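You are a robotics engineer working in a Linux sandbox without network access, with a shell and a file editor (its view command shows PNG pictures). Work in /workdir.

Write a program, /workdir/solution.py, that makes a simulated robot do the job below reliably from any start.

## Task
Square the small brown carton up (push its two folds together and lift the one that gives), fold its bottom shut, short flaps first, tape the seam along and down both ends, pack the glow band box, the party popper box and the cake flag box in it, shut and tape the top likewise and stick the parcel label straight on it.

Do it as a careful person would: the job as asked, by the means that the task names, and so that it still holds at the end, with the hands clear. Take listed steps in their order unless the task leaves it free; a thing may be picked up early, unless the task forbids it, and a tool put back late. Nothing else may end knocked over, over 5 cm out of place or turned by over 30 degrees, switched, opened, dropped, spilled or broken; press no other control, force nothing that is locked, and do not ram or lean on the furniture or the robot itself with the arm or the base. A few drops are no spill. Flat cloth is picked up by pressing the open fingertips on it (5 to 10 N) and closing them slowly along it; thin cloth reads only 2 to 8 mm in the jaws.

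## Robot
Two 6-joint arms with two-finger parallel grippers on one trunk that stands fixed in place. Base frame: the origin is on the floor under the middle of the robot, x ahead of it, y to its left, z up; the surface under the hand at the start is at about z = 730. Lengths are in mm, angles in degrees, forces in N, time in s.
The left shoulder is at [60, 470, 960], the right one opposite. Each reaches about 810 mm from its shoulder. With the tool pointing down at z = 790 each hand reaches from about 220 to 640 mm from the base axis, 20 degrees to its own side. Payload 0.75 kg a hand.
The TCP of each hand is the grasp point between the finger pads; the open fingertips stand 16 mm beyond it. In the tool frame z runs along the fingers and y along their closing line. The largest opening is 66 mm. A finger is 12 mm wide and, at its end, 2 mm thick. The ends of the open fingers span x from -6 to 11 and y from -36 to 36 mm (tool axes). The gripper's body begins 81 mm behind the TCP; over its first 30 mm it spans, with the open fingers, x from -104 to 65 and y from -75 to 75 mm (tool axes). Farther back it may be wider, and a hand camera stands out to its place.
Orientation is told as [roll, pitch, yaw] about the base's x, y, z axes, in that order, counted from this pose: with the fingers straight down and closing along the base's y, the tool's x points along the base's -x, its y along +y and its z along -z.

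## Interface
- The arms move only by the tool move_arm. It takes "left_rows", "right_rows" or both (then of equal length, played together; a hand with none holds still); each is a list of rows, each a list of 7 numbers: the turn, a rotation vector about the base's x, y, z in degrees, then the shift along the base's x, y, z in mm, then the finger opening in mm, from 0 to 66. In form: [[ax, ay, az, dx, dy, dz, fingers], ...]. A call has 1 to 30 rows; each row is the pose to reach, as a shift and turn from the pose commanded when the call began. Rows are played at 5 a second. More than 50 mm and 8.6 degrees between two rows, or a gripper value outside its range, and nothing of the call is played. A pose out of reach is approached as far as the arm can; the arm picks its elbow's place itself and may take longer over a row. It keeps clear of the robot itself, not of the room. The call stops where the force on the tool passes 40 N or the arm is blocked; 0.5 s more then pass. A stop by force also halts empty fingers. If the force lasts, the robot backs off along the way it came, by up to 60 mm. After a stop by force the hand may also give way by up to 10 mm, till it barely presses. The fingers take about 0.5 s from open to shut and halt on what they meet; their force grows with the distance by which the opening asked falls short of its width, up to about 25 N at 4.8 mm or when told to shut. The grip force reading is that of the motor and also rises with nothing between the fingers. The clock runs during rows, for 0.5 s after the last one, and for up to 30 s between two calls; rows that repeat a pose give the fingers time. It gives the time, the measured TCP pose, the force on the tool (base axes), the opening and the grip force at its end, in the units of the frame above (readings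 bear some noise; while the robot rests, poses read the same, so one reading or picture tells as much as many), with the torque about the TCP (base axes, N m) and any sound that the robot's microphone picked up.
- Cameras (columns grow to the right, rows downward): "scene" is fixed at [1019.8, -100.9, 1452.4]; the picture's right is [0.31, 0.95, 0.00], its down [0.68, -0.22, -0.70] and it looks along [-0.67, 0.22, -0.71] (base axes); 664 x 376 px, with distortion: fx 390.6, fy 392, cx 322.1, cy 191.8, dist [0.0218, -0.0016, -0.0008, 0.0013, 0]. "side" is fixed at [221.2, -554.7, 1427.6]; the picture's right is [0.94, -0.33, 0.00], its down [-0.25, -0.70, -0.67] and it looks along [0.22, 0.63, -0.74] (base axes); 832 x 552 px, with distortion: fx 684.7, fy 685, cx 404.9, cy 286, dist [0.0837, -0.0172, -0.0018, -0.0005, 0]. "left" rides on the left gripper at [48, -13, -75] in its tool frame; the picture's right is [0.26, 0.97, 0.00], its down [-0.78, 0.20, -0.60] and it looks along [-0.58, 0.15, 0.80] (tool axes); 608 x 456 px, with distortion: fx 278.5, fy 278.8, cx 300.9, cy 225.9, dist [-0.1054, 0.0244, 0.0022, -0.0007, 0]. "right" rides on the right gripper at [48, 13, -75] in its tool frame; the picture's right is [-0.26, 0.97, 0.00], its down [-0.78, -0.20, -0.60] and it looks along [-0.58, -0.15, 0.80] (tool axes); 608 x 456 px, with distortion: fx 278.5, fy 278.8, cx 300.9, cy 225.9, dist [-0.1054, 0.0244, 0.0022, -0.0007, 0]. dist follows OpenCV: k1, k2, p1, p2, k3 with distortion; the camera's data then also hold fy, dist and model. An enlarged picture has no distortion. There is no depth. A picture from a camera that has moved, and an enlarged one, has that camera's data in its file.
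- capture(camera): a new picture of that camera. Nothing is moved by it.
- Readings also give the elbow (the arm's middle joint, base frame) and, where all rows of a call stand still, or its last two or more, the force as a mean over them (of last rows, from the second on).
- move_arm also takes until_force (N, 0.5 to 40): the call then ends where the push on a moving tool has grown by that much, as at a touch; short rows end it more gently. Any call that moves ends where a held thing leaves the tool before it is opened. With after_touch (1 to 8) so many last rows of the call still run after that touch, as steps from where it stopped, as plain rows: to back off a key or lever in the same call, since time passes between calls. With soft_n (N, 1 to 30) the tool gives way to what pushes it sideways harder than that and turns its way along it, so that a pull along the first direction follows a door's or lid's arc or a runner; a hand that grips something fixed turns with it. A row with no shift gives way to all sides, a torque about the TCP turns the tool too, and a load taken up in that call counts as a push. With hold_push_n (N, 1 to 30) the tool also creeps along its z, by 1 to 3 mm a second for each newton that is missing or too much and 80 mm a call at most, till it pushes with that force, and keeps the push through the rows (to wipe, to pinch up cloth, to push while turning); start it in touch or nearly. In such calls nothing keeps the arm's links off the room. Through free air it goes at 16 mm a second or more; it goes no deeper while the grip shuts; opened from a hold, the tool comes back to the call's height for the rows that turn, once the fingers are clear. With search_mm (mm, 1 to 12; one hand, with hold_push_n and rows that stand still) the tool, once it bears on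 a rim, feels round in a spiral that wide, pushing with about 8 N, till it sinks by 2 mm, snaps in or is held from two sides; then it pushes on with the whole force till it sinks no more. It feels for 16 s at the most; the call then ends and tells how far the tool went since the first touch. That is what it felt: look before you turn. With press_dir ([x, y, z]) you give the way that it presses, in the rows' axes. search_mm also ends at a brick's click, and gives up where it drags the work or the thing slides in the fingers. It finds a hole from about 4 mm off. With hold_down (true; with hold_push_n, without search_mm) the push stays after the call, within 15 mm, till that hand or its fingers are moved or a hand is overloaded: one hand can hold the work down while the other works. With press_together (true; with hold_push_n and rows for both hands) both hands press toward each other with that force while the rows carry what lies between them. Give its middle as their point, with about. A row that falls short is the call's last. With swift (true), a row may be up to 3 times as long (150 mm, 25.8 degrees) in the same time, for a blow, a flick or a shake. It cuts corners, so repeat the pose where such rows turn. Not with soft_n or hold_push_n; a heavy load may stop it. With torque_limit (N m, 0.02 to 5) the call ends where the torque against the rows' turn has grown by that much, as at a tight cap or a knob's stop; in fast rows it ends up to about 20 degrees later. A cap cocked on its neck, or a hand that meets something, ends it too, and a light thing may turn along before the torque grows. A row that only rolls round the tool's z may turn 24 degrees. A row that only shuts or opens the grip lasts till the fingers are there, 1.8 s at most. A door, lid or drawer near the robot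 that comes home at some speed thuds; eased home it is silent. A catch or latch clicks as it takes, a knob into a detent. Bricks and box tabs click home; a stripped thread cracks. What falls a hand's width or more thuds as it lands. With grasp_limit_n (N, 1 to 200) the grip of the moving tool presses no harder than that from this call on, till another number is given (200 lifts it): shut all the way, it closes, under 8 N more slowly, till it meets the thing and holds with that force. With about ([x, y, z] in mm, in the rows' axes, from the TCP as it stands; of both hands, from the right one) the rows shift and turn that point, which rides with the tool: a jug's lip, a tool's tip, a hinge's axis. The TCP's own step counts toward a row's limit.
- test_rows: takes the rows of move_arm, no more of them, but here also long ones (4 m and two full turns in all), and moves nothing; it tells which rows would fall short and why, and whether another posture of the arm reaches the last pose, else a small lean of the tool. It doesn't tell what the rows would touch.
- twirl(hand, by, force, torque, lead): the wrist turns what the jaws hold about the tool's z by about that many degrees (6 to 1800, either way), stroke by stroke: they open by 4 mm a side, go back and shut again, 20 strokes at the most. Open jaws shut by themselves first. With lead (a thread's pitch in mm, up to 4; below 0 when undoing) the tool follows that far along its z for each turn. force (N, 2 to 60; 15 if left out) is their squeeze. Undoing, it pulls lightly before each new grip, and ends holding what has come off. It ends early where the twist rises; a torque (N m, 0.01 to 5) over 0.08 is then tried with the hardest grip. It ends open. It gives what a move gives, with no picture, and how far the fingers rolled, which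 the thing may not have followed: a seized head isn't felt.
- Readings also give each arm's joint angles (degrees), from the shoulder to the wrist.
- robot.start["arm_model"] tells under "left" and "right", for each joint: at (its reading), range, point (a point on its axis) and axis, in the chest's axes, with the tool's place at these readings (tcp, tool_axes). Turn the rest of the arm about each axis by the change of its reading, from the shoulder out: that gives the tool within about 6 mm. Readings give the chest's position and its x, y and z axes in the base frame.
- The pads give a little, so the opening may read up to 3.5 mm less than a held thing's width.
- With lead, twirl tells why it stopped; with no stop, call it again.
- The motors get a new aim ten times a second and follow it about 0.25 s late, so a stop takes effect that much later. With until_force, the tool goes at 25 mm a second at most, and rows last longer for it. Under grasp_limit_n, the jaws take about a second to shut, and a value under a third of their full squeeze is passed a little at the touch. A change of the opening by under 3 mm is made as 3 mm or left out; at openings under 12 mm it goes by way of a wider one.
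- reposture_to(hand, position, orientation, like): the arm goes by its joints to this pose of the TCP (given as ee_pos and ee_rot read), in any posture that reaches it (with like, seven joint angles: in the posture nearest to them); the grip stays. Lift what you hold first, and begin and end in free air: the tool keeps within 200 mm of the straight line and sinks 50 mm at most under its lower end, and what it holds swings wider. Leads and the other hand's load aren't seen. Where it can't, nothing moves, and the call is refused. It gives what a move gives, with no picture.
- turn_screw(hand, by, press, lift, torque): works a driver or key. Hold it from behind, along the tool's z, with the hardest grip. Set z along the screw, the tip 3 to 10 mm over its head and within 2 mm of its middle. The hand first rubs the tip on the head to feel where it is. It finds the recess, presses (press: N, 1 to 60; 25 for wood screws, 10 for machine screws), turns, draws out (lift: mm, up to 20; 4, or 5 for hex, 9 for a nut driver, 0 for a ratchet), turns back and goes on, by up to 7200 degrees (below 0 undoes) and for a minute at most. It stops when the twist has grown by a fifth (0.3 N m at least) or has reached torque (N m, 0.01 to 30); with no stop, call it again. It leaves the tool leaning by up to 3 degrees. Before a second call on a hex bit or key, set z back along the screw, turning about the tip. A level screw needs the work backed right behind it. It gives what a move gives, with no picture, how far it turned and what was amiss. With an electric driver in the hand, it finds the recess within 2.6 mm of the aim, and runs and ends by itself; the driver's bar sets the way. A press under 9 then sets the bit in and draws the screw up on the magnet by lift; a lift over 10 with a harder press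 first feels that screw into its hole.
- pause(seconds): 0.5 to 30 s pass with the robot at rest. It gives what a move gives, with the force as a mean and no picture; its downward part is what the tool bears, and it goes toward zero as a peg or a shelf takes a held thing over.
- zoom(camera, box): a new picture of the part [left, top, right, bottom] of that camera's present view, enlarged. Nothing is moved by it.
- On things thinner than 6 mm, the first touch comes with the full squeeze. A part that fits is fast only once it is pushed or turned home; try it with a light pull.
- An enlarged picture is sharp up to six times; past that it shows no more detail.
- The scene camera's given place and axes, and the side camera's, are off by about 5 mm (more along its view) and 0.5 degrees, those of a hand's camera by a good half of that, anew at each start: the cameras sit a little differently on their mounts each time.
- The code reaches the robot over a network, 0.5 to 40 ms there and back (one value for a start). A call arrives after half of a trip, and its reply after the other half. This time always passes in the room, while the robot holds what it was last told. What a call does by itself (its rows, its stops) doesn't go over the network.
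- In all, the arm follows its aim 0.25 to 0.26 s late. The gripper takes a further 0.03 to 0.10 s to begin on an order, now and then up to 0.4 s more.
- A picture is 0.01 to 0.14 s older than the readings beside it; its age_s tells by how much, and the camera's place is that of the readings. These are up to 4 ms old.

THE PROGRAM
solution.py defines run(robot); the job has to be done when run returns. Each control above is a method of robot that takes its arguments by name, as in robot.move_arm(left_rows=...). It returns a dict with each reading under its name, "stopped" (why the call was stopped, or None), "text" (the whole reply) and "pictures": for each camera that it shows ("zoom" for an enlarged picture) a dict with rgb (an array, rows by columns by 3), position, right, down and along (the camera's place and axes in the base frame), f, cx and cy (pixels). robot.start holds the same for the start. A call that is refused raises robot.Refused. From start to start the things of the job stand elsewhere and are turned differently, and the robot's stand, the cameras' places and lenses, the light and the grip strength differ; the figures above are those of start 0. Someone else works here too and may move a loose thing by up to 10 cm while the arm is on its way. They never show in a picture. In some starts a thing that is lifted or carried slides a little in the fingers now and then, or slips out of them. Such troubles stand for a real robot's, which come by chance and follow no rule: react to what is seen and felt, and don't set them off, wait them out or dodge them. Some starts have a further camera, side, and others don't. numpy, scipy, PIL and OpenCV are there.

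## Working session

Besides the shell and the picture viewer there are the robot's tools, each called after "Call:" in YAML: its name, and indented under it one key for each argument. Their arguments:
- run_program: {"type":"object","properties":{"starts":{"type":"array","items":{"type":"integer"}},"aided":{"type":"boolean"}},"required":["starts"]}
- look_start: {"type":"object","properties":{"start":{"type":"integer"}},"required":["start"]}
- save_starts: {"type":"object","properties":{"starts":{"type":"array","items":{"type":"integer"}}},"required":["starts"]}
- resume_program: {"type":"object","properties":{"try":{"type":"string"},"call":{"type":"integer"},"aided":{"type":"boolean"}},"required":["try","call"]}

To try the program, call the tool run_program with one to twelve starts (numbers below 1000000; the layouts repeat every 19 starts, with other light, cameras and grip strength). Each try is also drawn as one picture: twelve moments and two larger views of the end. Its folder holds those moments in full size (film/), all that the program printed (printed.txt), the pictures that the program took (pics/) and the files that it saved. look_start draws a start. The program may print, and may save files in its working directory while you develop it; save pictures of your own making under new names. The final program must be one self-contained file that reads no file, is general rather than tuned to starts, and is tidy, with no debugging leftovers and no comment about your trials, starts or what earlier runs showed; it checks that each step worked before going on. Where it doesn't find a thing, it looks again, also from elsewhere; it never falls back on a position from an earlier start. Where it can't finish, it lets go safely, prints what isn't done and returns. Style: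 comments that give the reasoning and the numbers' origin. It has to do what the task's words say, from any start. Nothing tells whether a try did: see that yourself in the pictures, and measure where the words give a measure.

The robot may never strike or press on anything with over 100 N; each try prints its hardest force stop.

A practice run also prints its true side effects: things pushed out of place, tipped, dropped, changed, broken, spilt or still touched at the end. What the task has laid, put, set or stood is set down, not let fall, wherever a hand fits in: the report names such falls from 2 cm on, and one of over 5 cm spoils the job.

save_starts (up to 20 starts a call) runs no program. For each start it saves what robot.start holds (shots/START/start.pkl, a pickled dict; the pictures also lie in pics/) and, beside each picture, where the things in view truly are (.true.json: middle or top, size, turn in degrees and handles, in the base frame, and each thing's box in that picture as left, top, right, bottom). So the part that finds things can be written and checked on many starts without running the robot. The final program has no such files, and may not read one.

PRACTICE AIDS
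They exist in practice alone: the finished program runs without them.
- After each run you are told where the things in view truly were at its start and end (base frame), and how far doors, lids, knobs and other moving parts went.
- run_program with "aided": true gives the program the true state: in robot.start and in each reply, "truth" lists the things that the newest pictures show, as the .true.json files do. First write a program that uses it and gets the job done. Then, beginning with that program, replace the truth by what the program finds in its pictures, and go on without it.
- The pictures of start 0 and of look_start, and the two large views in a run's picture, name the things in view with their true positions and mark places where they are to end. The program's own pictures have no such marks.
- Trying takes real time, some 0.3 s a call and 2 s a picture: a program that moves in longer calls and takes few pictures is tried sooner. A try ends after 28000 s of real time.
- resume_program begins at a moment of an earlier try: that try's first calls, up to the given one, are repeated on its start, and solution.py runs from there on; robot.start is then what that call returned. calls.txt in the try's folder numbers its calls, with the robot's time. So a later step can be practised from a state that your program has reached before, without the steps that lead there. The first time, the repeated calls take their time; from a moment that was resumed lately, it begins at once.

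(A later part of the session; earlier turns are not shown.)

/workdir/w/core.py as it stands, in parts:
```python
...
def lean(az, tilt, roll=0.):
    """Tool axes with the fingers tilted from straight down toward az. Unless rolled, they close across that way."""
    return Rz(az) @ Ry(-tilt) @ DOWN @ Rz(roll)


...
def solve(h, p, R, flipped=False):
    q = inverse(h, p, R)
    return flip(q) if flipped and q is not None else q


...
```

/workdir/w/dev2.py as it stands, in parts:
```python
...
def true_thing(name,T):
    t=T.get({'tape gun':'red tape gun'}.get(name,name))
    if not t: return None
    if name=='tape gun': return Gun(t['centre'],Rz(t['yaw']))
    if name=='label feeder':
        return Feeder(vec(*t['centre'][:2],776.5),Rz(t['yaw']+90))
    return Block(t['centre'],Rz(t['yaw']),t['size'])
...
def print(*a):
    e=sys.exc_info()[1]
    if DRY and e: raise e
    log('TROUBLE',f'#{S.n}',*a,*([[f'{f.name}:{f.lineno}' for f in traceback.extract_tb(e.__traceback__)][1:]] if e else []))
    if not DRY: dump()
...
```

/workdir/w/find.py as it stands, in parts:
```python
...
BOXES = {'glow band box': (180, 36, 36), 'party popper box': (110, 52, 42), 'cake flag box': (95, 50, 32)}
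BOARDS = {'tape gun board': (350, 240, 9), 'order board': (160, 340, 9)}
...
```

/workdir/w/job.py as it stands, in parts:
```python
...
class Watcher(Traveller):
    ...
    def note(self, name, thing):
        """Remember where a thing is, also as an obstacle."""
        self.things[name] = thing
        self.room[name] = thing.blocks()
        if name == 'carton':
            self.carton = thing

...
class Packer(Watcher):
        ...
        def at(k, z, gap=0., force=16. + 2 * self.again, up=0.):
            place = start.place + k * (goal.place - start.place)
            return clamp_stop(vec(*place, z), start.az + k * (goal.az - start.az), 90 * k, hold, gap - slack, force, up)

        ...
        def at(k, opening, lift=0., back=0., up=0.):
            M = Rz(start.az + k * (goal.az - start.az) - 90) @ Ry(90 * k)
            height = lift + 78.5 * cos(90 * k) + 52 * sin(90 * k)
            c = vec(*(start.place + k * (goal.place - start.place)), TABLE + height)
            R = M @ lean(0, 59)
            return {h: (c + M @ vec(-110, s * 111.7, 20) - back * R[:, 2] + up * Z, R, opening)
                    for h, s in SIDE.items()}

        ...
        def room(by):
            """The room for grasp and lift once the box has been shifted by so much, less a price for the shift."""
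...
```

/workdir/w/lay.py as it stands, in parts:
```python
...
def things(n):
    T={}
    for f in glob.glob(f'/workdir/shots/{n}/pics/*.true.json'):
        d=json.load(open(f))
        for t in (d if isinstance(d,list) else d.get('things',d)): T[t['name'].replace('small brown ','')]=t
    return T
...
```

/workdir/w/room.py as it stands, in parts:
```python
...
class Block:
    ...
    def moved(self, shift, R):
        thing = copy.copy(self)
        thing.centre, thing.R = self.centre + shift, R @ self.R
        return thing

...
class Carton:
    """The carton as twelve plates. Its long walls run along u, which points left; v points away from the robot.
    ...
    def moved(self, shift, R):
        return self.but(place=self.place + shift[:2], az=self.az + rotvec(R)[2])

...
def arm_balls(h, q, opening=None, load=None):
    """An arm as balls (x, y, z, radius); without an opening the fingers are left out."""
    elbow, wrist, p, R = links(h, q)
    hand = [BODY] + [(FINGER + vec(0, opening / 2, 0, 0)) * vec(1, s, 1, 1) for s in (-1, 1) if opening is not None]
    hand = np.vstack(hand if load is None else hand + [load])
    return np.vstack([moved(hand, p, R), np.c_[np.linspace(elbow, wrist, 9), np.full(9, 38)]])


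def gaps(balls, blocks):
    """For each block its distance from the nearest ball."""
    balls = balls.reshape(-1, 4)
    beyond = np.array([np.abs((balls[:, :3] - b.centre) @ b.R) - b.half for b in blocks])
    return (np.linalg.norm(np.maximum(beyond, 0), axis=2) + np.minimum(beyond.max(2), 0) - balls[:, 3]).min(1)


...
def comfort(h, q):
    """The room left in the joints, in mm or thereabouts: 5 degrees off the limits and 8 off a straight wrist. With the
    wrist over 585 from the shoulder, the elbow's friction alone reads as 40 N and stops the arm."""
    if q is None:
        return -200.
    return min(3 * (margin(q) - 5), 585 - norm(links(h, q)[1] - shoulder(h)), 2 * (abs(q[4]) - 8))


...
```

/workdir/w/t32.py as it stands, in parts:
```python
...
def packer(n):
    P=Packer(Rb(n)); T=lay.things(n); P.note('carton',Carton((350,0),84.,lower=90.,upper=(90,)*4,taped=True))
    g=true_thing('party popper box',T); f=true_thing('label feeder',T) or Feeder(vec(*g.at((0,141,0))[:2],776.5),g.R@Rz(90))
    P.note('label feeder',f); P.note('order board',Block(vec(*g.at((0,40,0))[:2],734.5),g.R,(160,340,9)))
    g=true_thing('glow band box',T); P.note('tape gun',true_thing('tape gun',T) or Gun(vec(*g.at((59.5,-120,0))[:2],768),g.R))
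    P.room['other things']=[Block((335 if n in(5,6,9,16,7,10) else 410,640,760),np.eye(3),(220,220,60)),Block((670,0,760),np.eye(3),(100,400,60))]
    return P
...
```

Call:
run_program:
  starts: [19,22,24,29,30,34]
  aided: true

```text
start 19: the program ran to its end; ended at 160 s after 91 calls; force stops 0; side effects: none; picture: runs/100_start19/film.png
truly, at the start (base frame, mm): small brown carton middle [415.0, 80.0, 732.0], turned -111.0 degrees; glow band box middle [407.0, -246.0, 757.0], turned -5.0 degrees; small brown carton inside top [373.0, 96.0, 808.0], turned -111.0 degrees; party popper box middle [438.0, 362.0, 760.0], turned -93.0 degrees; cake flag box middle [353.0, 366.0, 755.0], turned -93.0 degrees; parcel label middle [553.0, 355.0, 814.0], turned -93.0 degrees; small brown carton back bottom flap middle [278.0, -28.0, 741.0], turned to 0.0 degrees (shut 90.0, open 0.0); small brown carton right bottom flap middle [269.0, -62.0, 734.0], turned to -0.0 degrees (shut 90.0, open 0.0); small brown carton back wall middle [361.0, -60.0, 741.0], turned to 178.0 degrees (shut 90.0, open 0.0); small brown carton right wall middle [348.0, -93.0, 734.0], turned to 2.0 degrees (shut 90.0, open 0.0); order board middle [478.0, 360.0, 734.0], turned -93.0 degrees; label feeder middle [579.0, 354.0, 776.0], turned -93.0 degrees; small brown carton front bottom flap middle [332.0, 112.0, 732.0], turned to 0.0 degrees (shut 90.0, open 0.0); small brown carton back top flap middle [444.0, -92.0, 741.0], turned to 0.0 degrees (shut 90.0, open 0.0); small brown carton right top flap middle [427.0, -124.0, 734.0], turned to -0.0 degrees (shut 90.0, open 0.0); small brown carton left bottom flap middle [348.0, 143.0, 738.0], turned to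 0.0 degrees (shut 90.0, open 0.0)
truly, at the end (base frame, mm): small brown carton middle [415.0, 80.0, 732.0], turned -111.0 degrees; glow band box middle [408.0, -266.0, 757.0], turned -6.0 degrees; small brown carton inside top [373.0, 96.0, 808.0], turned -111.0 degrees; party popper box middle [437.0, 362.0, 760.0], turned -93.0 degrees; cake flag box middle [353.0, 366.0, 755.0], turned -93.0 degrees; parcel label middle [553.0, 355.0, 814.0], turned -93.0 degrees; order board middle [478.0, 360.0, 734.0], turned -93.0 degrees; tape gun board middle [459.0, -341.0, 734.0], turned -95.0 degrees; red tape gun middle [454.0, -370.0, 768.0], turned -5.0 degrees; label feeder middle [579.0, 354.0, 776.0], turned -93.0 degrees; small brown carton right top flap middle [427.0, -124.0, 734.0], turned to -0.0 degrees (shut 90.0, open 0.0); small brown carton back top flap middle [444.0, -92.0, 741.0], turned to 0.0 degrees (shut 90.0, open 0.0); small brown carton right wall middle [348.0, -93.0, 734.0], turned to 2.0 degrees (shut 90.0, open 0.0); small brown carton back wall middle [361.0, -60.0, 741.0], turned to 178.0 degrees (shut 90.0, open 0.0); small brown carton left bottom flap middle [348.0, 143.0, 738.0], turned to 0.0 degrees (shut 90.0, open 0.0); small brown carton left wall middle [428.0, 112.0, 738.0], turned to 2.0 degrees (shut 90.0, open 0.0)
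truly, parts that move: small brown carton back bottom flap turns from 90 (shut) to 0 (open) degrees: 0 at the start, 0 to 0 on the way, 0 at the end; small brown carton right bottom flap turns from 90 (shut) to 0 (open) degrees: -0 at the start, -0 to -0 on the way, -0 at the end; small brown carton back wall turns from 90 (shut) to 0 (open) degrees: 178 at the start, 178 to 178 on the way, 178 at the end; small brown carton right wall turns from 90 (shut) to 0 (open) degrees: 2 at the start, 2 to 2 on the way, 2 at the end; small brown carton front bottom flap turns from 90 (shut) to 0 (open) degrees: 0 at the start, 0 to 0 on the way, 0 at the end; small brown carton back top flap turns from 90 (shut) to 0 (open) degrees: 0 at the start, 0 to 0 on the way, 0 at the end; small brown carton right top flap turns from 90 (shut) to 0 (open) degrees: -0 at the start, -0 to -0 on the way, -0 at the end; small brown carton left bottom flap turns from 90 (shut) to 0 (open) degrees: 0 at the start, 0 to 0 on the way, 0 at the end

start 22: the program ran to its end; ended at 178 s after 100 calls; force stops 0; side effects: none; picture: runs/100_start22/film.png
truly, at the start (base frame, mm): small brown carton middle [395.0, 62.0, 732.0], turned -80.0 degrees; glow band box middle [325.0, -264.0, 757.0], turned 6.0 degrees; small brown carton inside top [351.0, 55.0, 808.0], turned -80.0 degrees; party popper box middle [394.0, 352.0, 760.0], turned -99.0 degrees; cake flag box middle [310.0, 365.0, 755.0], turned -99.0 degrees; parcel label middle [507.0, 335.0, 814.0], turned -99.0 degrees; small brown carton back bottom flap middle [332.0, -100.0, 741.0], turned to 0.0 degrees (shut 90.0, open 0.0); small brown carton front bottom flap middle [307.0, 48.0, 732.0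], turned to 0.0 degrees (shut 90.0, open 0.0); label feeder middle [533.0, 331.0, 776.0], turned -99.0 degrees; small brown carton left bottom flap middle [305.0, 83.0, 738.0], turned to 0.0 degrees (shut 90.0, open 0.0); small brown carton back wall middle [419.0, -86.0, 741.0], turned to 178.0 degrees (shut 90.0, open 0.0); order board middle [433.0, 346.0, 734.0], turned -99.0 degrees; small brown carton left wall middle [389.0, 97.0, 738.0], turned to 2.0 degrees (shut 90.0, open 0.0); small brown carton back top flap middle [507.0, -71.0, 741.0], turned to 0.0 degrees (shut 90.0, open 0.0); small brown carton front top flap middle [482.0, 77.0, 732.0], turned to 0.0 degrees (shut 90.0, open 0.0); small brown carton left top flap middle [473.0, 111.0, 738.0], turned to 0.0 degrees (shut 90.0, open 0.0)
truly, at the end (base frame, mm): small brown carton middle [395.0, 62.0, 732.0], turned -80.0 degrees; glow band box middle [327.0, -264.0, 757.0], turned 6.0 degrees; small brown carton inside top [351.0, 55.0, 808.0], turned -80.0 degrees; party popper box middle [393.0, 356.0, 760.0], turned -99.0 degrees; cake flag box middle [310.0, 365.0, 755.0], turned -99.0 degrees; parcel label middle [508.0, 335.0, 814.0], turned -99.0 degrees; order board middle [433.0, 346.0, 734.0], turned -99.0 degrees; tape gun board middle [394.0, -347.0, 734.0], turned -84.0 degrees; red tape gun middle [396.0, -377.0, 768.0], turned 6.0 degrees; label feeder middle [533.0, 331.0, 776.0], turned -99.0 degrees; small brown carton right bottom flap middle [342.0, -134.0, 734.0], turned to -0.0 degrees (shut 90.0, open 0.0); small brown carton back bottom flap middle [332.0, -100.0, 741.0], turned to 0.0 degrees (shut 90.0, open 0.0); small brown carton right wall middle [425.0, -120.0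, 734.0], turned to 2.0 degrees (shut 90.0, open 0.0); small brown carton back wall middle [419.0, -86.0, 741.0], turned to 178.0 degrees (shut 90.0, open 0.0); small brown carton left wall middle [389.0, 97.0, 738.0], turned to 2.0 degrees (shut 90.0, open 0.0); small brown carton left top flap middle [473.0, 111.0, 738.0], turned to 0.0 degrees (shut 90.0, open 0.0)
truly, parts that move: small brown carton back bottom flap turns from 90 (shut) to 0 (open) degrees: 0 at the start, 0 to 0 on the way, 0 at the end; small brown carton front bottom flap turns from 90 (shut) to 0 (open) degrees: 0 at the start, 0 to 0 on the way, 0 at the end; small brown carton left bottom flap turns from 90 (shut) to 0 (open) degrees: 0 at the start, 0 to 0 on the way, 0 at the end; small brown carton back wall turns from 90 (shut) to 0 (open) degrees: 178 at the start, 178 to 178 on the way, 178 at the end; small brown carton left wall turns from 90 (shut) to 0 (open) degrees: 2 at the start, 2 to 2 on the way, 2 at the end; small brown carton back top flap turns from 90 (shut) to 0 (open) degrees: 0 at the start, 0 to 0 on the way, 0 at the end; small brown carton front top flap turns from 90 (shut) to 0 (open) degrees: 0 at the start, 0 to 0 on the way, 0 at the end; small brown carton left top flap turns from 90 (shut) to 0 (open) degrees: 0 at the start, 0 to 0 on the way, 0 at the end

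start 24: the program ran to its end; ended at 197 s after 122 calls; force stops 0; side effects: none; picture: runs/100_start24/film.png
truly, at the start (base frame, mm): small brown carton middle [317.0, 84.0, 732.0], turned -75.0 degrees; glow band box middle [329.0, -228.0, 757.0], turned 1.0 degrees; small brown carton inside top [274.0, 73.0, 808.0], turned -75.0 degrees; party popper box middle [448.0, 334.0, 760.0], turned 88.0 degrees; cake flag box middle [533.0, 331.0, 755.0], turned 88.0 degrees; parcel label middle [333.0, 337.0, 814.0], turned 88.0 degrees; label feeder middle [307.0, 338.0, 776.0], turned 88.0 degrees; small brown carton back wall middle [355.0, -61.0, 741.0], turned to 178.0 degrees (shut 90.0, open 0.0); order board middle [408.0, 335.0, 734.0], turned 88.0 degrees; small brown carton back top flap middle [441.0, -38.0, 741.0], turned to 0.0 degrees (shut 90.0, open 0.0); small brown carton back bottom flap middle [269.0, -84.0, 741.0], turned to 0.0 degrees (shut 90.0, open 0.0); small brown carton left wall middle [308.0, 118.0, 738.0], turned to 2.0 degrees (shut 90.0, open 0.0); small brown carton front top flap middle [403.0, 107.0, 732.0], turned to 0.0 degrees (shut 90.0, open 0.0); small brown carton front bottom flap middle [231.0, 61.0, 732.0], turned to 0.0 degrees (shut 90.0, open 0.0); small brown carton left top flap middle [390.0, 140.0, 738.0], turned to 0.0 degrees (shut 90.0, open 0.0); small brown carton left bottom flap middle [226.0, 96.0, 738.0], turned to 0.0 degrees (shut 90.0, open 0.0)
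truly, at the end (base frame, mm): small brown carton middle [317.0, 84.0, 732.0], turned -75.0 degrees; glow band box middle [329.0, -229.0, 757.0], turned 1.0 degrees; small brown carton inside top [274.0, 73.0, 808.0], turned -75.0 degrees; party popper box middle [459.0, 333.0, 760.0], turned 89.0 degrees; cake flag box middle [533.0, 331.0, 755.0], turned 88.0 degrees; parcel label middle [333.0, 337.0, 814.0], turned 88.0 degrees; order board middle [408.0, 335.0, 734.0], turned 88.0 degrees; tape gun board middle [392.0, -317.0, 734.0], turned -89.0 degrees; small brown carton right bottom flap middle [282.0, -116.0, 734.0], turned to -0.0 degrees (shut 90.0, open 0.0); red tape gun middle [391.0, -347.0, 768.0], turned 1.0 degrees; small brown carton right wall middle [364.0, -95.0, 734.0], turned to 2.0 degrees (shut 90.0, open 0.0); label feeder middle [307.0, 338.0, 776.0], turned 88.0 degrees; small brown carton back bottom flap middle [269.0, -84.0, 741.0], turned to 0.0 degrees (shut 90.0, open 0.0); small brown carton back wall middle [355.0, -61.0, 741.0], turned to 178.0 degrees (shut 90.0, open 0.0); small brown carton left top flap middle [390.0, 140.0, 738.0], turned to 0.0 degrees (shut 90.0, open 0.0); small brown carton front top flap middle [403.0, 107.0, 732.0], turned to 0.0 degrees (shut 90.0, open 0.0)
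truly, parts that move: small brown carton back wall turns from 90 (shut) to 0 (open) degrees: 178 at the start, 178 to 178 on the way, 178 at the end; small brown carton back top flap turns from 90 (shut) to 0 (open) degrees: 0 at the start, 0 to 0 on the way, 0 at the end; small brown carton back bottom flap turns from 90 (shut) to 0 (open) degrees: 0 at the start, 0 to 0 on the way, 0 at the end; small brown carton left wall turns from 90 (shut) to 0 (open) degrees: 2 at the start, 2 to 2 on the way, 2 at the end; small brown carton front top flap turns from 90 (shut) to 0 (open) degrees: 0 at the start, 0 to 0 on the way, 0 at the end; small brown carton front bottom flap turns from 90 (shut) to 0 (open) degrees: 0 at the start, 0 to 0 on the way, 0 at the end; small brown carton left top flap turns from 90 (shut) to 0 (open) degrees: 0 at the start, 0 to 0 on the way, 0 at the end; small brown carton left bottom flap turns from 90 (shut) to 0 (open) degrees: 0 at the start, 0 to 0 on the way, 0 at the end

start 29: the program ran to its end; ended at 141 s after 83 calls; force stops 0; side effects: none; picture: runs/100_start29/film.png
truly, at the start (base frame, mm): small brown carton middle [347.0, 59.0, 732.0], turned -102.0 degrees; glow band box middle [312.0, -261.0, 757.0], turned -11.0 degrees; small brown carton inside top [303.0, 68.0, 808.0], turned -102.0 degrees; party popper box middle [320.0, 323.0, 760.0], turned -86.0 degrees; cake flag box middle [236.0, 317.0, 755.0], turned -86.0 degrees; parcel label middle [435.0, 331.0, 814.0], turned -86.0 degrees; small brown carton back wall middle [317.0, -88.0, 741.0], turned to 178.0 degrees (shut 90.0, open 0.0); small brown carton back top flap middle [404.0, -106.0, 741.0], turned to 0.0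 degrees (shut 90.0, open 0.0); small brown carton left wall middle [354.0, 94.0, 738.0], turned to 2.0 degrees (shut 90.0, open 0.0); small brown carton front top flap middle [434.0, 41.0, 732.0], turned to 0.0 degrees (shut 90.0, open 0.0); small brown carton left top flap middle [437.0, 77.0, 738.0], turned to 0.0 degrees (shut 90.0, open 0.0); small brown carton back bottom flap middle [230.0, -70.0, 741.0], turned to 0.0 degrees (shut 90.0, open 0.0); small brown carton front bottom flap middle [260.0, 77.0, 732.0], turned to 0.0 degrees (shut 90.0, open 0.0); small brown carton left bottom flap middle [271.0, 111.0, 738.0], turned to 0.0 degrees (shut 90.0, open 0.0); label feeder middle [461.0, 332.0, 776.0], turned -86.0 degrees; order board middle [360.0, 326.0, 734.0], turned -86.0 degrees
truly, at the end (base frame, mm): small brown carton middle [347.0, 59.0, 732.0], turned -102.0 degrees; glow band box middle [311.0, -260.0, 757.0], turned -11.0 degrees; small brown carton inside top [303.0, 68.0, 808.0], turned -102.0 degrees; party popper box middle [321.0, 324.0, 760.0], turned -86.0 degrees; cake flag box middle [236.0, 317.0, 755.0], turned -86.0 degrees; parcel label middle [435.0, 331.0, 814.0], turned -86.0 degrees; order board middle [360.0, 326.0, 734.0], turned -86.0 degrees; tape gun board middle [354.0, -360.0, 734.0], turned -101.0 degrees; red tape gun middle [347.0, -389.0, 768.0], turned -11.0 degrees; label feeder middle [461.0, 332.0, 776.0], turned -86.0 degrees; small brown carton right wall middle [310.0, -122.0, 734.0], turned to 2.0 degrees (shut 90.0, open 0.0); small brown carton right top flap middle [393.0, -139.0, 734.0], turned to -0.0 degrees (shut 90.0, open 0.0); small brown carton back wall middle [317.0, -88.0, 741.0], turned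 to 178.0 degrees (shut 90.0, open 0.0); small brown carton back top flap middle [404.0, -106.0, 741.0], turned to 0.0 degrees (shut 90.0, open 0.0); small brown carton left bottom flap middle [271.0, 111.0, 738.0], turned to 0.0 degrees (shut 90.0, open 0.0); small brown carton left wall middle [354.0, 94.0, 738.0], turned to 2.0 degrees (shut 90.0, open 0.0)
truly, parts that move: small brown carton back wall turns from 90 (shut) to 0 (open) degrees: 178 at the start, 178 to 178 on the way, 178 at the end; small brown carton back top flap turns from 90 (shut) to 0 (open) degrees: 0 at the start, 0 to 0 on the way, 0 at the end; small brown carton left wall turns from 90 (shut) to 0 (open) degrees: 2 at the start, 2 to 2 on the way, 2 at the end; small brown carton front top flap turns from 90 (shut) to 0 (open) degrees: 0 at the start, 0 to 0 on the way, 0 at the end; small brown carton left top flap turns from 90 (shut) to 0 (open) degrees: 0 at the start, 0 to 0 on the way, 0 at the end; small brown carton back bottom flap turns from 90 (shut) to 0 (open) degrees: 0 at the start, 0 to 0 on the way, 0 at the end; small brown carton front bottom flap turns from 90 (shut) to 0 (open) degrees: 0 at the start, 0 to 0 on the way, 0 at the end; small brown carton left bottom flap turns from 90 (shut) to 0 (open) degrees: 0 at the start, 0 to 0 on the way, 0 at the end

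start 30: the program ran to its end; ended at 215 s after 121 calls; force stops 0; side effects: none; picture: runs/100_start30/film.png
truly, at the start (base frame, mm): small brown carton middle [395.0, 79.0, 732.0], turned -78.0 degrees; glow band box middle [411.0, -374.0, 757.0], turned 0.0 degrees; small brown carton inside top [351.0, 70.0, 808.0], turned -78.0 degrees; party popper box middle [422.0, 317.0, 760.0], turned -86.0 degrees; cake flag box middle [338.0, 311.0, 755.0], turned -86.0 degrees; parcel label middle [537.0, 325.0, 814.0], turned -86.0 degrees; small brown carton back bottom flap middle [338.0, -86.0, 741.0], turned to 0.0 degrees (shut 90.0, open 0.0); small brown carton back wall middle [425.0, -68.0, 741.0], turned to 178.0 degrees (shut 90.0, open 0.0); small brown carton left wall middle [388.0, 113.0, 738.0], turned to 2.0 degrees (shut 90.0, open 0.0); small brown carton front bottom flap middle [308.0, 61.0, 732.0], turned to 0.0 degrees (shut 90.0, open 0.0); small brown carton left bottom flap middle [304.0, 96.0, 738.0], turned to 0.0 degrees (shut 90.0, open 0.0); order board middle [462.0, 320.0, 734.0], turned -86.0 degrees; small brown carton back top flap middle [512.0, -50.0, 741.0], turned to 0.0 degrees (shut 90.0, open 0.0); small brown carton left top flap middle [471.0, 131.0, 738.0], turned to 0.0 degrees (shut 90.0, open 0.0); label feeder middle [563.0, 326.0, 776.0], turned -86.0 degrees; small brown carton front top flap middle [482.0, 97.0, 732.0], turned to 0.0 degrees (shut 90.0, open 0.0)
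truly, at the end (base frame, mm): small brown carton middle [395.0, 79.0, 732.0], turned -78.0 degrees; glow band box middle [406.0, -396.0, 757.0], turned -1.0 degrees; small brown carton inside top [351.0, 70.0, 808.0], turned -78.0 degrees; party popper box middle [443.0, 263.0, 760.0], turned -78.0 degrees; cake flag box middle [338.0, 308.0, 755.0], turned -86.0 degrees; parcel label middle [532.0, 306.0, 814.0], turned -79.0 degrees; tape gun board middle [471.0, -464.0, 734.0], turned -90.0 degrees; order board middle [463.0, 317.0, 734.0], turned -86.0 degrees; red tape gun middle [469.0, -494.0, 768.0], turned 0.0 degrees; small brown carton left top flap middle [471.0, 131.0, 738.0], turned to 0.0 degrees (shut 90.0, open 0.0); label feeder middle [556.0, 309.0, 776.0], turned -74.0 degrees; small brown carton left wall middle [388.0, 113.0, 738.0], turned to 2.0 degrees (shut 90.0, open 0.0); small brown carton front top flap middle [482.0, 97.0, 732.0], turned to 0.0 degrees (shut 90.0, open 0.0); small brown carton left bottom flap middle [304.0, 96.0, 738.0], turned to 0.0 degrees (shut 90.0, open 0.0); small brown carton front bottom flap middle [308.0, 61.0, 732.0], turned to 0.0 degrees (shut 90.0, open 0.0); small brown carton back top flap middle [512.0, -50.0, 741.0], turned to 0.0 degrees (shut 90.0, open 0.0)
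truly, parts that move: small brown carton back bottom flap turns from 90 (shut) to 0 (open) degrees: 0 at the start, 0 to 0 on the way, 0 at the end; small brown carton back wall turns from 90 (shut) to 0 (open) degrees: 178 at the start, 178 to 178 on the way, 178 at the end; small brown carton left wall turns from 90 (shut) to 0 (open) degrees: 2 at the start, 2 to 2 on the way, 2 at the end; small brown carton front bottom flap turns from 90 (shut) to 0 (open) degrees: 0 at the start, 0 to 0 on the way, 0 at the end; small brown carton left bottom flap turns from 90 (shut) to 0 (open) degrees: 0 at the start, 0 to 0 on the way, 0 at the end; small brown carton back top flap turns from 90 (shut) to 0 (open) degrees: 0 at the start, 0 to 0 on the way, 0 at the end; small brown carton left top flap turns from 90 (shut) to 0 (open) degrees: 0 at the start, 0 to 0 on the way, 0 at the end; small brown carton front top flap turns from 90 (shut) to 0 (open) degrees: 0 at the start, 0 to 0 on the way, 0 at the end

start 34: the program ran to its end; ended at 142 s after 83 calls; force stops 0; side effects: none; picture: runs/100_start34/film.png
truly, at the start (base frame, mm): small brown carton middle [408.0, 101.0, 732.0], turned -81.0 degrees; glow band box middle [487.0, -285.0, 757.0], turned -86.0 degrees; small brown carton inside top [364.0, 95.0, 808.0], turned -81.0 degrees; party popper box middle [362.0, 362.0, 760.0], turned -95.0 degrees; cake flag box middle [277.0, 369.0, 755.0], turned -95.0 degrees; parcel label middle [476.0, 352.0, 814.0], turned -95.0 degrees; order board middle [401.0, 358.0, 734.0], turned -95.0 degrees; label feeder middle [502.0, 350.0, 776.0], turned -95.0 degrees; small brown carton back bottom flap middle [342.0, -60.0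, 741.0], turned to 0.0 degrees (shut 90.0, open 0.0); small brown carton back wall middle [430.0, -47.0, 741.0], turned to 178.0 degrees (shut 90.0, open 0.0); small brown carton front bottom flap middle [320.0, 88.0, 732.0], turned to 0.0 degrees (shut 90.0, open 0.0); small brown carton left bottom flap middle [319.0, 123.0, 738.0], turned to 0.0 degrees (shut 90.0, open 0.0); small brown carton left wall middle [403.0, 136.0, 738.0], turned to 2.0 degrees (shut 90.0, open 0.0); yellow birthday t-shirt middle [350.0, 619.0, 758.0], its own corners (two of the hem, then the upper outer ends) [[287.0, 637.0, 732.0], [316.0, 550.0, 732.0], [346.0, 523.0, 731.0], [306.0, 701.0, 731.0]], the middle of its top edge [450.0, 598.0, 732.0], 20% lying open; small brown carton left top flap middle [487.0, 149.0, 738.0], turned to 0.0 degrees (shut 90.0, open 0.0); small brown carton back top flap middle [518.0, -34.0, 741.0], turned to 0.0 degrees (shut 90.0, open 0.0)
truly, at the end (base frame, mm): small brown carton middle [408.0, 101.0, 732.0], turned -81.0 degrees; glow band box middle [486.0, -283.0, 757.0], turned -86.0 degrees; small brown carton inside top [364.0, 95.0, 808.0], turned -81.0 degrees; party popper box middle [363.0, 362.0, 760.0], turned -94.0 degrees; cake flag box middle [277.0, 369.0, 755.0], turned -95.0 degrees; parcel label middle [476.0, 352.0, 814.0], turned -95.0 degrees; order board middle [401.0, 358.0, 734.0], turned -95.0 degrees; tape gun board middle [402.0, -352.0, 734.0], turned -176.0 degrees; red tape gun middle [372.0, -352.0, 768.0], turned -86.0 degrees; label feeder middle [502.0, 350.0, 776.0], turned -95.0 degrees; small brown carton left wall middle [403.0, 136.0, 738.0], turned to 2.0 degrees (shut 90.0, open 0.0); small brown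 carton right wall middle [435.0, -82.0, 734.0], turned to 2.0 degrees (shut 90.0, open 0.0); small brown carton left bottom flap middle [319.0, 123.0, 738.0], turned to 0.0 degrees (shut 90.0, open 0.0); small brown carton right top flap middle [519.0, -69.0, 734.0], turned to -0.0 degrees (shut 90.0, open 0.0); small brown carton left top flap middle [487.0, 149.0, 738.0], turned to 0.0 degrees (shut 90.0, open 0.0); small brown carton back wall middle [430.0, -47.0, 741.0], turned to 178.0 degrees (shut 90.0, open 0.0)
truly, parts that move: small brown carton back bottom flap turns from 90 (shut) to 0 (open) degrees: 0 at the start, 0 to 0 on the way, 0 at the end; small brown carton back wall turns from 90 (shut) to 0 (open) degrees: 178 at the start, 178 to 178 on the way, 178 at the end; small brown carton front bottom flap turns from 90 (shut) to 0 (open) degrees: 0 at the start, 0 to 0 on the way, 0 at the end; small brown carton left bottom flap turns from 90 (shut) to 0 (open) degrees: 0 at the start, 0 to 0 on the way, 0 at the end; small brown carton left wall turns from 90 (shut) to 0 (open) degrees: 2 at the start, 2 to 2 on the way, 2 at the end; small brown carton left top flap turns from 90 (shut) to 0 (open) degrees: 0 at the start, 0 to 0 on the way, 0 at the end; small brown carton back top flap turns from 90 (shut) to 0 (open) degrees: 0 at the start, 0 to 0 on the way, 0 at the end; small brown carton front top flap turns from 90 (shut) to 0 (open) degrees: 0 at the start, 0 to 0 on the way, 0 at the end
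```

```bash
cd /workdir; for d in runs/100_*; do echo "-- $d"; grep -v "^==\|height error\|tape g:" $d/log.txt | sed 's/party popper box/pop/;s/glow band box/glow/;s/\.0//g' | cut -c1-110 | grep -v " v[0-9]"; done; cp w/bak/solution_tidy.py solution.py
```

```text
-- runs/100_start19
   awkward [-2,-37,0] room -3
   picked 50.7
   awkward [-2,21,0] room 8
   draw [-2,21,0] tilt 35 room 15
   picked 35.1
-- runs/100_start22
   awkward [2,-43,0] room -1
   draw [2,-43,0] tilt 50 room -1
#55   moved pop [394, 352, 760] [435, 348, 760] -99
   draw [0,48,0] tilt 50 room -4
#66   moved pop [435, 348, 760] [391, 356, 760] -99
   picked 51
   awkward [2,-26,0] room -9
   picked 35.2
-- runs/100_start24
   awkward [5,41,0] room 4
   draw [5,41,0] tilt 50 room 4
#55   moved pop [447, 334, 760] [409, 341, 761] 89
   draw [0,-48,0] tilt 50 room 5
#66   moved pop [409, 341, 760] [455, 340, 760] 89
#72   moved pop [455, 340, 760] [399, 340, 760] 89
#75 stays pop False true off 50 r0.32
   draw [-0,-60,0] tilt 50 room -1
#86   moved pop [400, 339, 760] [456, 334, 760] 88
   picked 51.2
   awkward [5,-24,0] room -9
   picked 35.2
-- runs/100_start29
   awkward [-2,-46,0] room -5
   picked 51.1
   awkward [-2,28,0] room -11
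   picked 35.3
-- runs/100_start30
   awkward [-8,-41,0] room -1
   draw [-8,-41,0] tilt 35 room -1
#56   moved pop [424, 317, 760] [461, 313, 760] -81
   draw [-40,24,0] tilt 35 room -1
#66   moved pop [463, 313, 760] [450, 282, 760] -79
   draw [-20,12,0] tilt 50 room 0
   picked 51.1
   awkward [-8,-24,0] room -1
   draw [-8,-24,0] tilt 20 room -1
   picked 35.3
-- runs/100_start34
   awkward [3,-39,0] room -5
   picked 50.9
   awkward [3,22,0] room -6
   picked 35.3
```

```bash
cd /workdir; cat > w/t44.py <<'EOF'
exec(open('w/t32.py').read().split("if __name__")[0])
name='party popper box'; h='left'
for n in (0,3,10,11,15):
    P=packer(n); T=lay.things(n); P.note('carton',Carton((360,0),85.,lower=90.,upper=(0,-8,0,-8)))
    for k in BOXES: P.note(k,true_thing(k,T))
    home=P.things[name]; by=40*home.R[:,1]*np.sign((P.things['label feeder'].centre-home.centre)@home.R[:,1]); box=home.moved(by,np.eye(3)); P.note(name,box)
    print('layout',n,F(box.centre))
    for end in(1,-1):
      o=[]
      for tilt,roll in itertools.product((35,50,65),(0,180)):
        p,R=box.at((end*50,0,10)),lean(box.yaw+90+90*end,tilt,roll); worst=(99,'')
        for k,(gone,back) in enumerate(((0,70),(0,25),(0,0),(-by,0),(-by,25),(-by,70))):
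            q=solve(h,p+gone-back*R[:,2],R)
            if q is None: worst=(-99,'far'); break
            b=arm_balls(h,q,62); worst=min(worst,(round(comfort(h,q)),f'cmf{k}'),*[(round(g),nm[:3]+str(i)*(nm[0]=='l')+f'@{k}') for nm,bl in P.room.items() if nm not in(name,*BOARDS) and bl for i,g in enumerate(gaps(b,bl))])
        o.append(f'{tilt}/{roll}:{worst[0]} {worst[1]}')
      print('   y%+d'%np.sign((end*box.R[:,0])[1]),' | '.join(o))
EOF
python3 w/t44.py
```

```text
layout 0 [478,360,760]
   y-1 35/0:-6 lab2@2 | 35/180:-6 lab2@2 | 50/0:-7 car@5 | 50/180:-14 car@5 | 65/0:-38 car@4 | 65/180:-38 car@4
   y+1 35/0:-6 lab2@2 | 35/180:-6 lab2@2 | 50/0:-6 oth@3 | 50/180:-32 oth@3 | 65/0:-28 oth@4 | 65/180:-43 oth@0
layout 3 [434,346,760]
   y-1 35/0:-6 lab2@2 | 35/180:-9 car@0 | 50/0:-19 car@1 | 50/180:-19 car@1 | 65/0:-35 car@1 | 65/180:-35 car@1
   y+1 35/0:-6 lab2@2 | 35/180:-7 lab2@2 | 50/0:-1 oth@4 | 50/180:-27 oth@2 | 65/0:-17 oth@0 | 65/180:-43 oth@0
layout 10 [361,326,760]
   y-1 35/0:-6 lab2@2 | 35/180:-16 car@0 | 50/0:-36 car@4 | 50/180:-36 car@4 | 65/0:-37 car@2 | 65/180:-37 car@2
   y+1 35/0:-6 lab2@2 | 35/180:-7 lab2@2 | 50/0:1 lab2@2 | 50/180:-15 oth@1 | 65/0:-17 cmf3 | 65/180:-43 oth@0
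layout 11 [462,320,760]
   y-1 35/0:-6 lab2@2 | 35/180:-16 car@5 | 50/0:-33 car@4 | 50/180:-33 car@4 | 65/0:-99 far | 65/180:-99 far
   y+1 35/0:-6 lab2@2 | 35/180:-6 lab2@2 | 50/0:1 lab2@2 | 50/180:-11 oth@1 | 65/0:-17 oth@0 | 65/180:-43 oth@0
layout 15 [402,359,760]
   y-1 35/0:-6 lab2@2 | 35/180:-7 lab2@2 | 50/0:-11 car@1 | 50/180:-15 car@0 | 65/0:-37 car@0 | 65/180:-37 car@0
   y+1 35/0:-6 lab2@2 | 35/180:-7 lab2@2 | 50/0:-6 oth@3 | 50/180:-32 oth@3 | 65/0:-28 oth@4 | 65/180:-43 oth@0
```

```bash
cd /workdir && ls w | head -100 && cmp solution.py w/bak/solution_tidy.py && wc solution.py && grep -n "def drawing_out\|def draw_out\|def obstacles\|plate" solution.py
```

```text
an1.py
an2.py
an3.py
an4.py
an5.py
an6.py
an7.py
bak
base.py
bot.py
cm.py
cm1.py
cm2.py
col.py
core.py
design.py
dev.py
dev2.py
dry.py
dry.sh
dry2.py
e1.py
e10.py
e11.py
e12.py
e13.py
e14.py
e15.py
e16.py
e17.py
e18.py
e19.py
e2.py
e20.py
e21.py
e22.py
e23.py
e24.py
e25.py
e26.py
e27.py
e28.py
e29.py
e3.py
e30.py
e31.py
e32.py
e33.py
e34.py
e35.py
e36.py
e37.py
e38.py
e39.py
e4.py
e40.py
e41.py
e42.py
e43.py
e44.py
e45.py
e46.py
e5.py
e6.py
e7.py
e8.py
e9.py
ed.py
eye.py
find.py
fl.py
gl.py
gunlib.py
hook1.py
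job.py
last.sh
lay.py
m1.png
m2.png
mk.sh
mk2.sh
mk3.sh
mont.py
ortho.py
pk.py
rep.sh
rg.py
rl.py
room.py
same.py
sfm.py
sh.py
t1.py
t10.py
t11.py
t12.py
t13.py
t14.py
t15.py
t16.py
  2423  17193 126251 solution.py
432:        """Its body, the label, and the plate over whose edge the label stands out."""
475:    """The carton as twelve plates. Its long walls run along u, which points left; v points away from the robot.
503:        up, plates = R[:, 2], []
508:            plates.append(Block(middle, np.column_stack([along, out, up]), (length, 3.5, 101)))
512:                plates.append(Block(middle + hinge * end + 38 * reach, axes, (length - 4, 3.5, 76)))
513:        return plates
2164:    def drawing_out(self, name, h, by):
2177:    def draw_out(self, name, h, stops):
```

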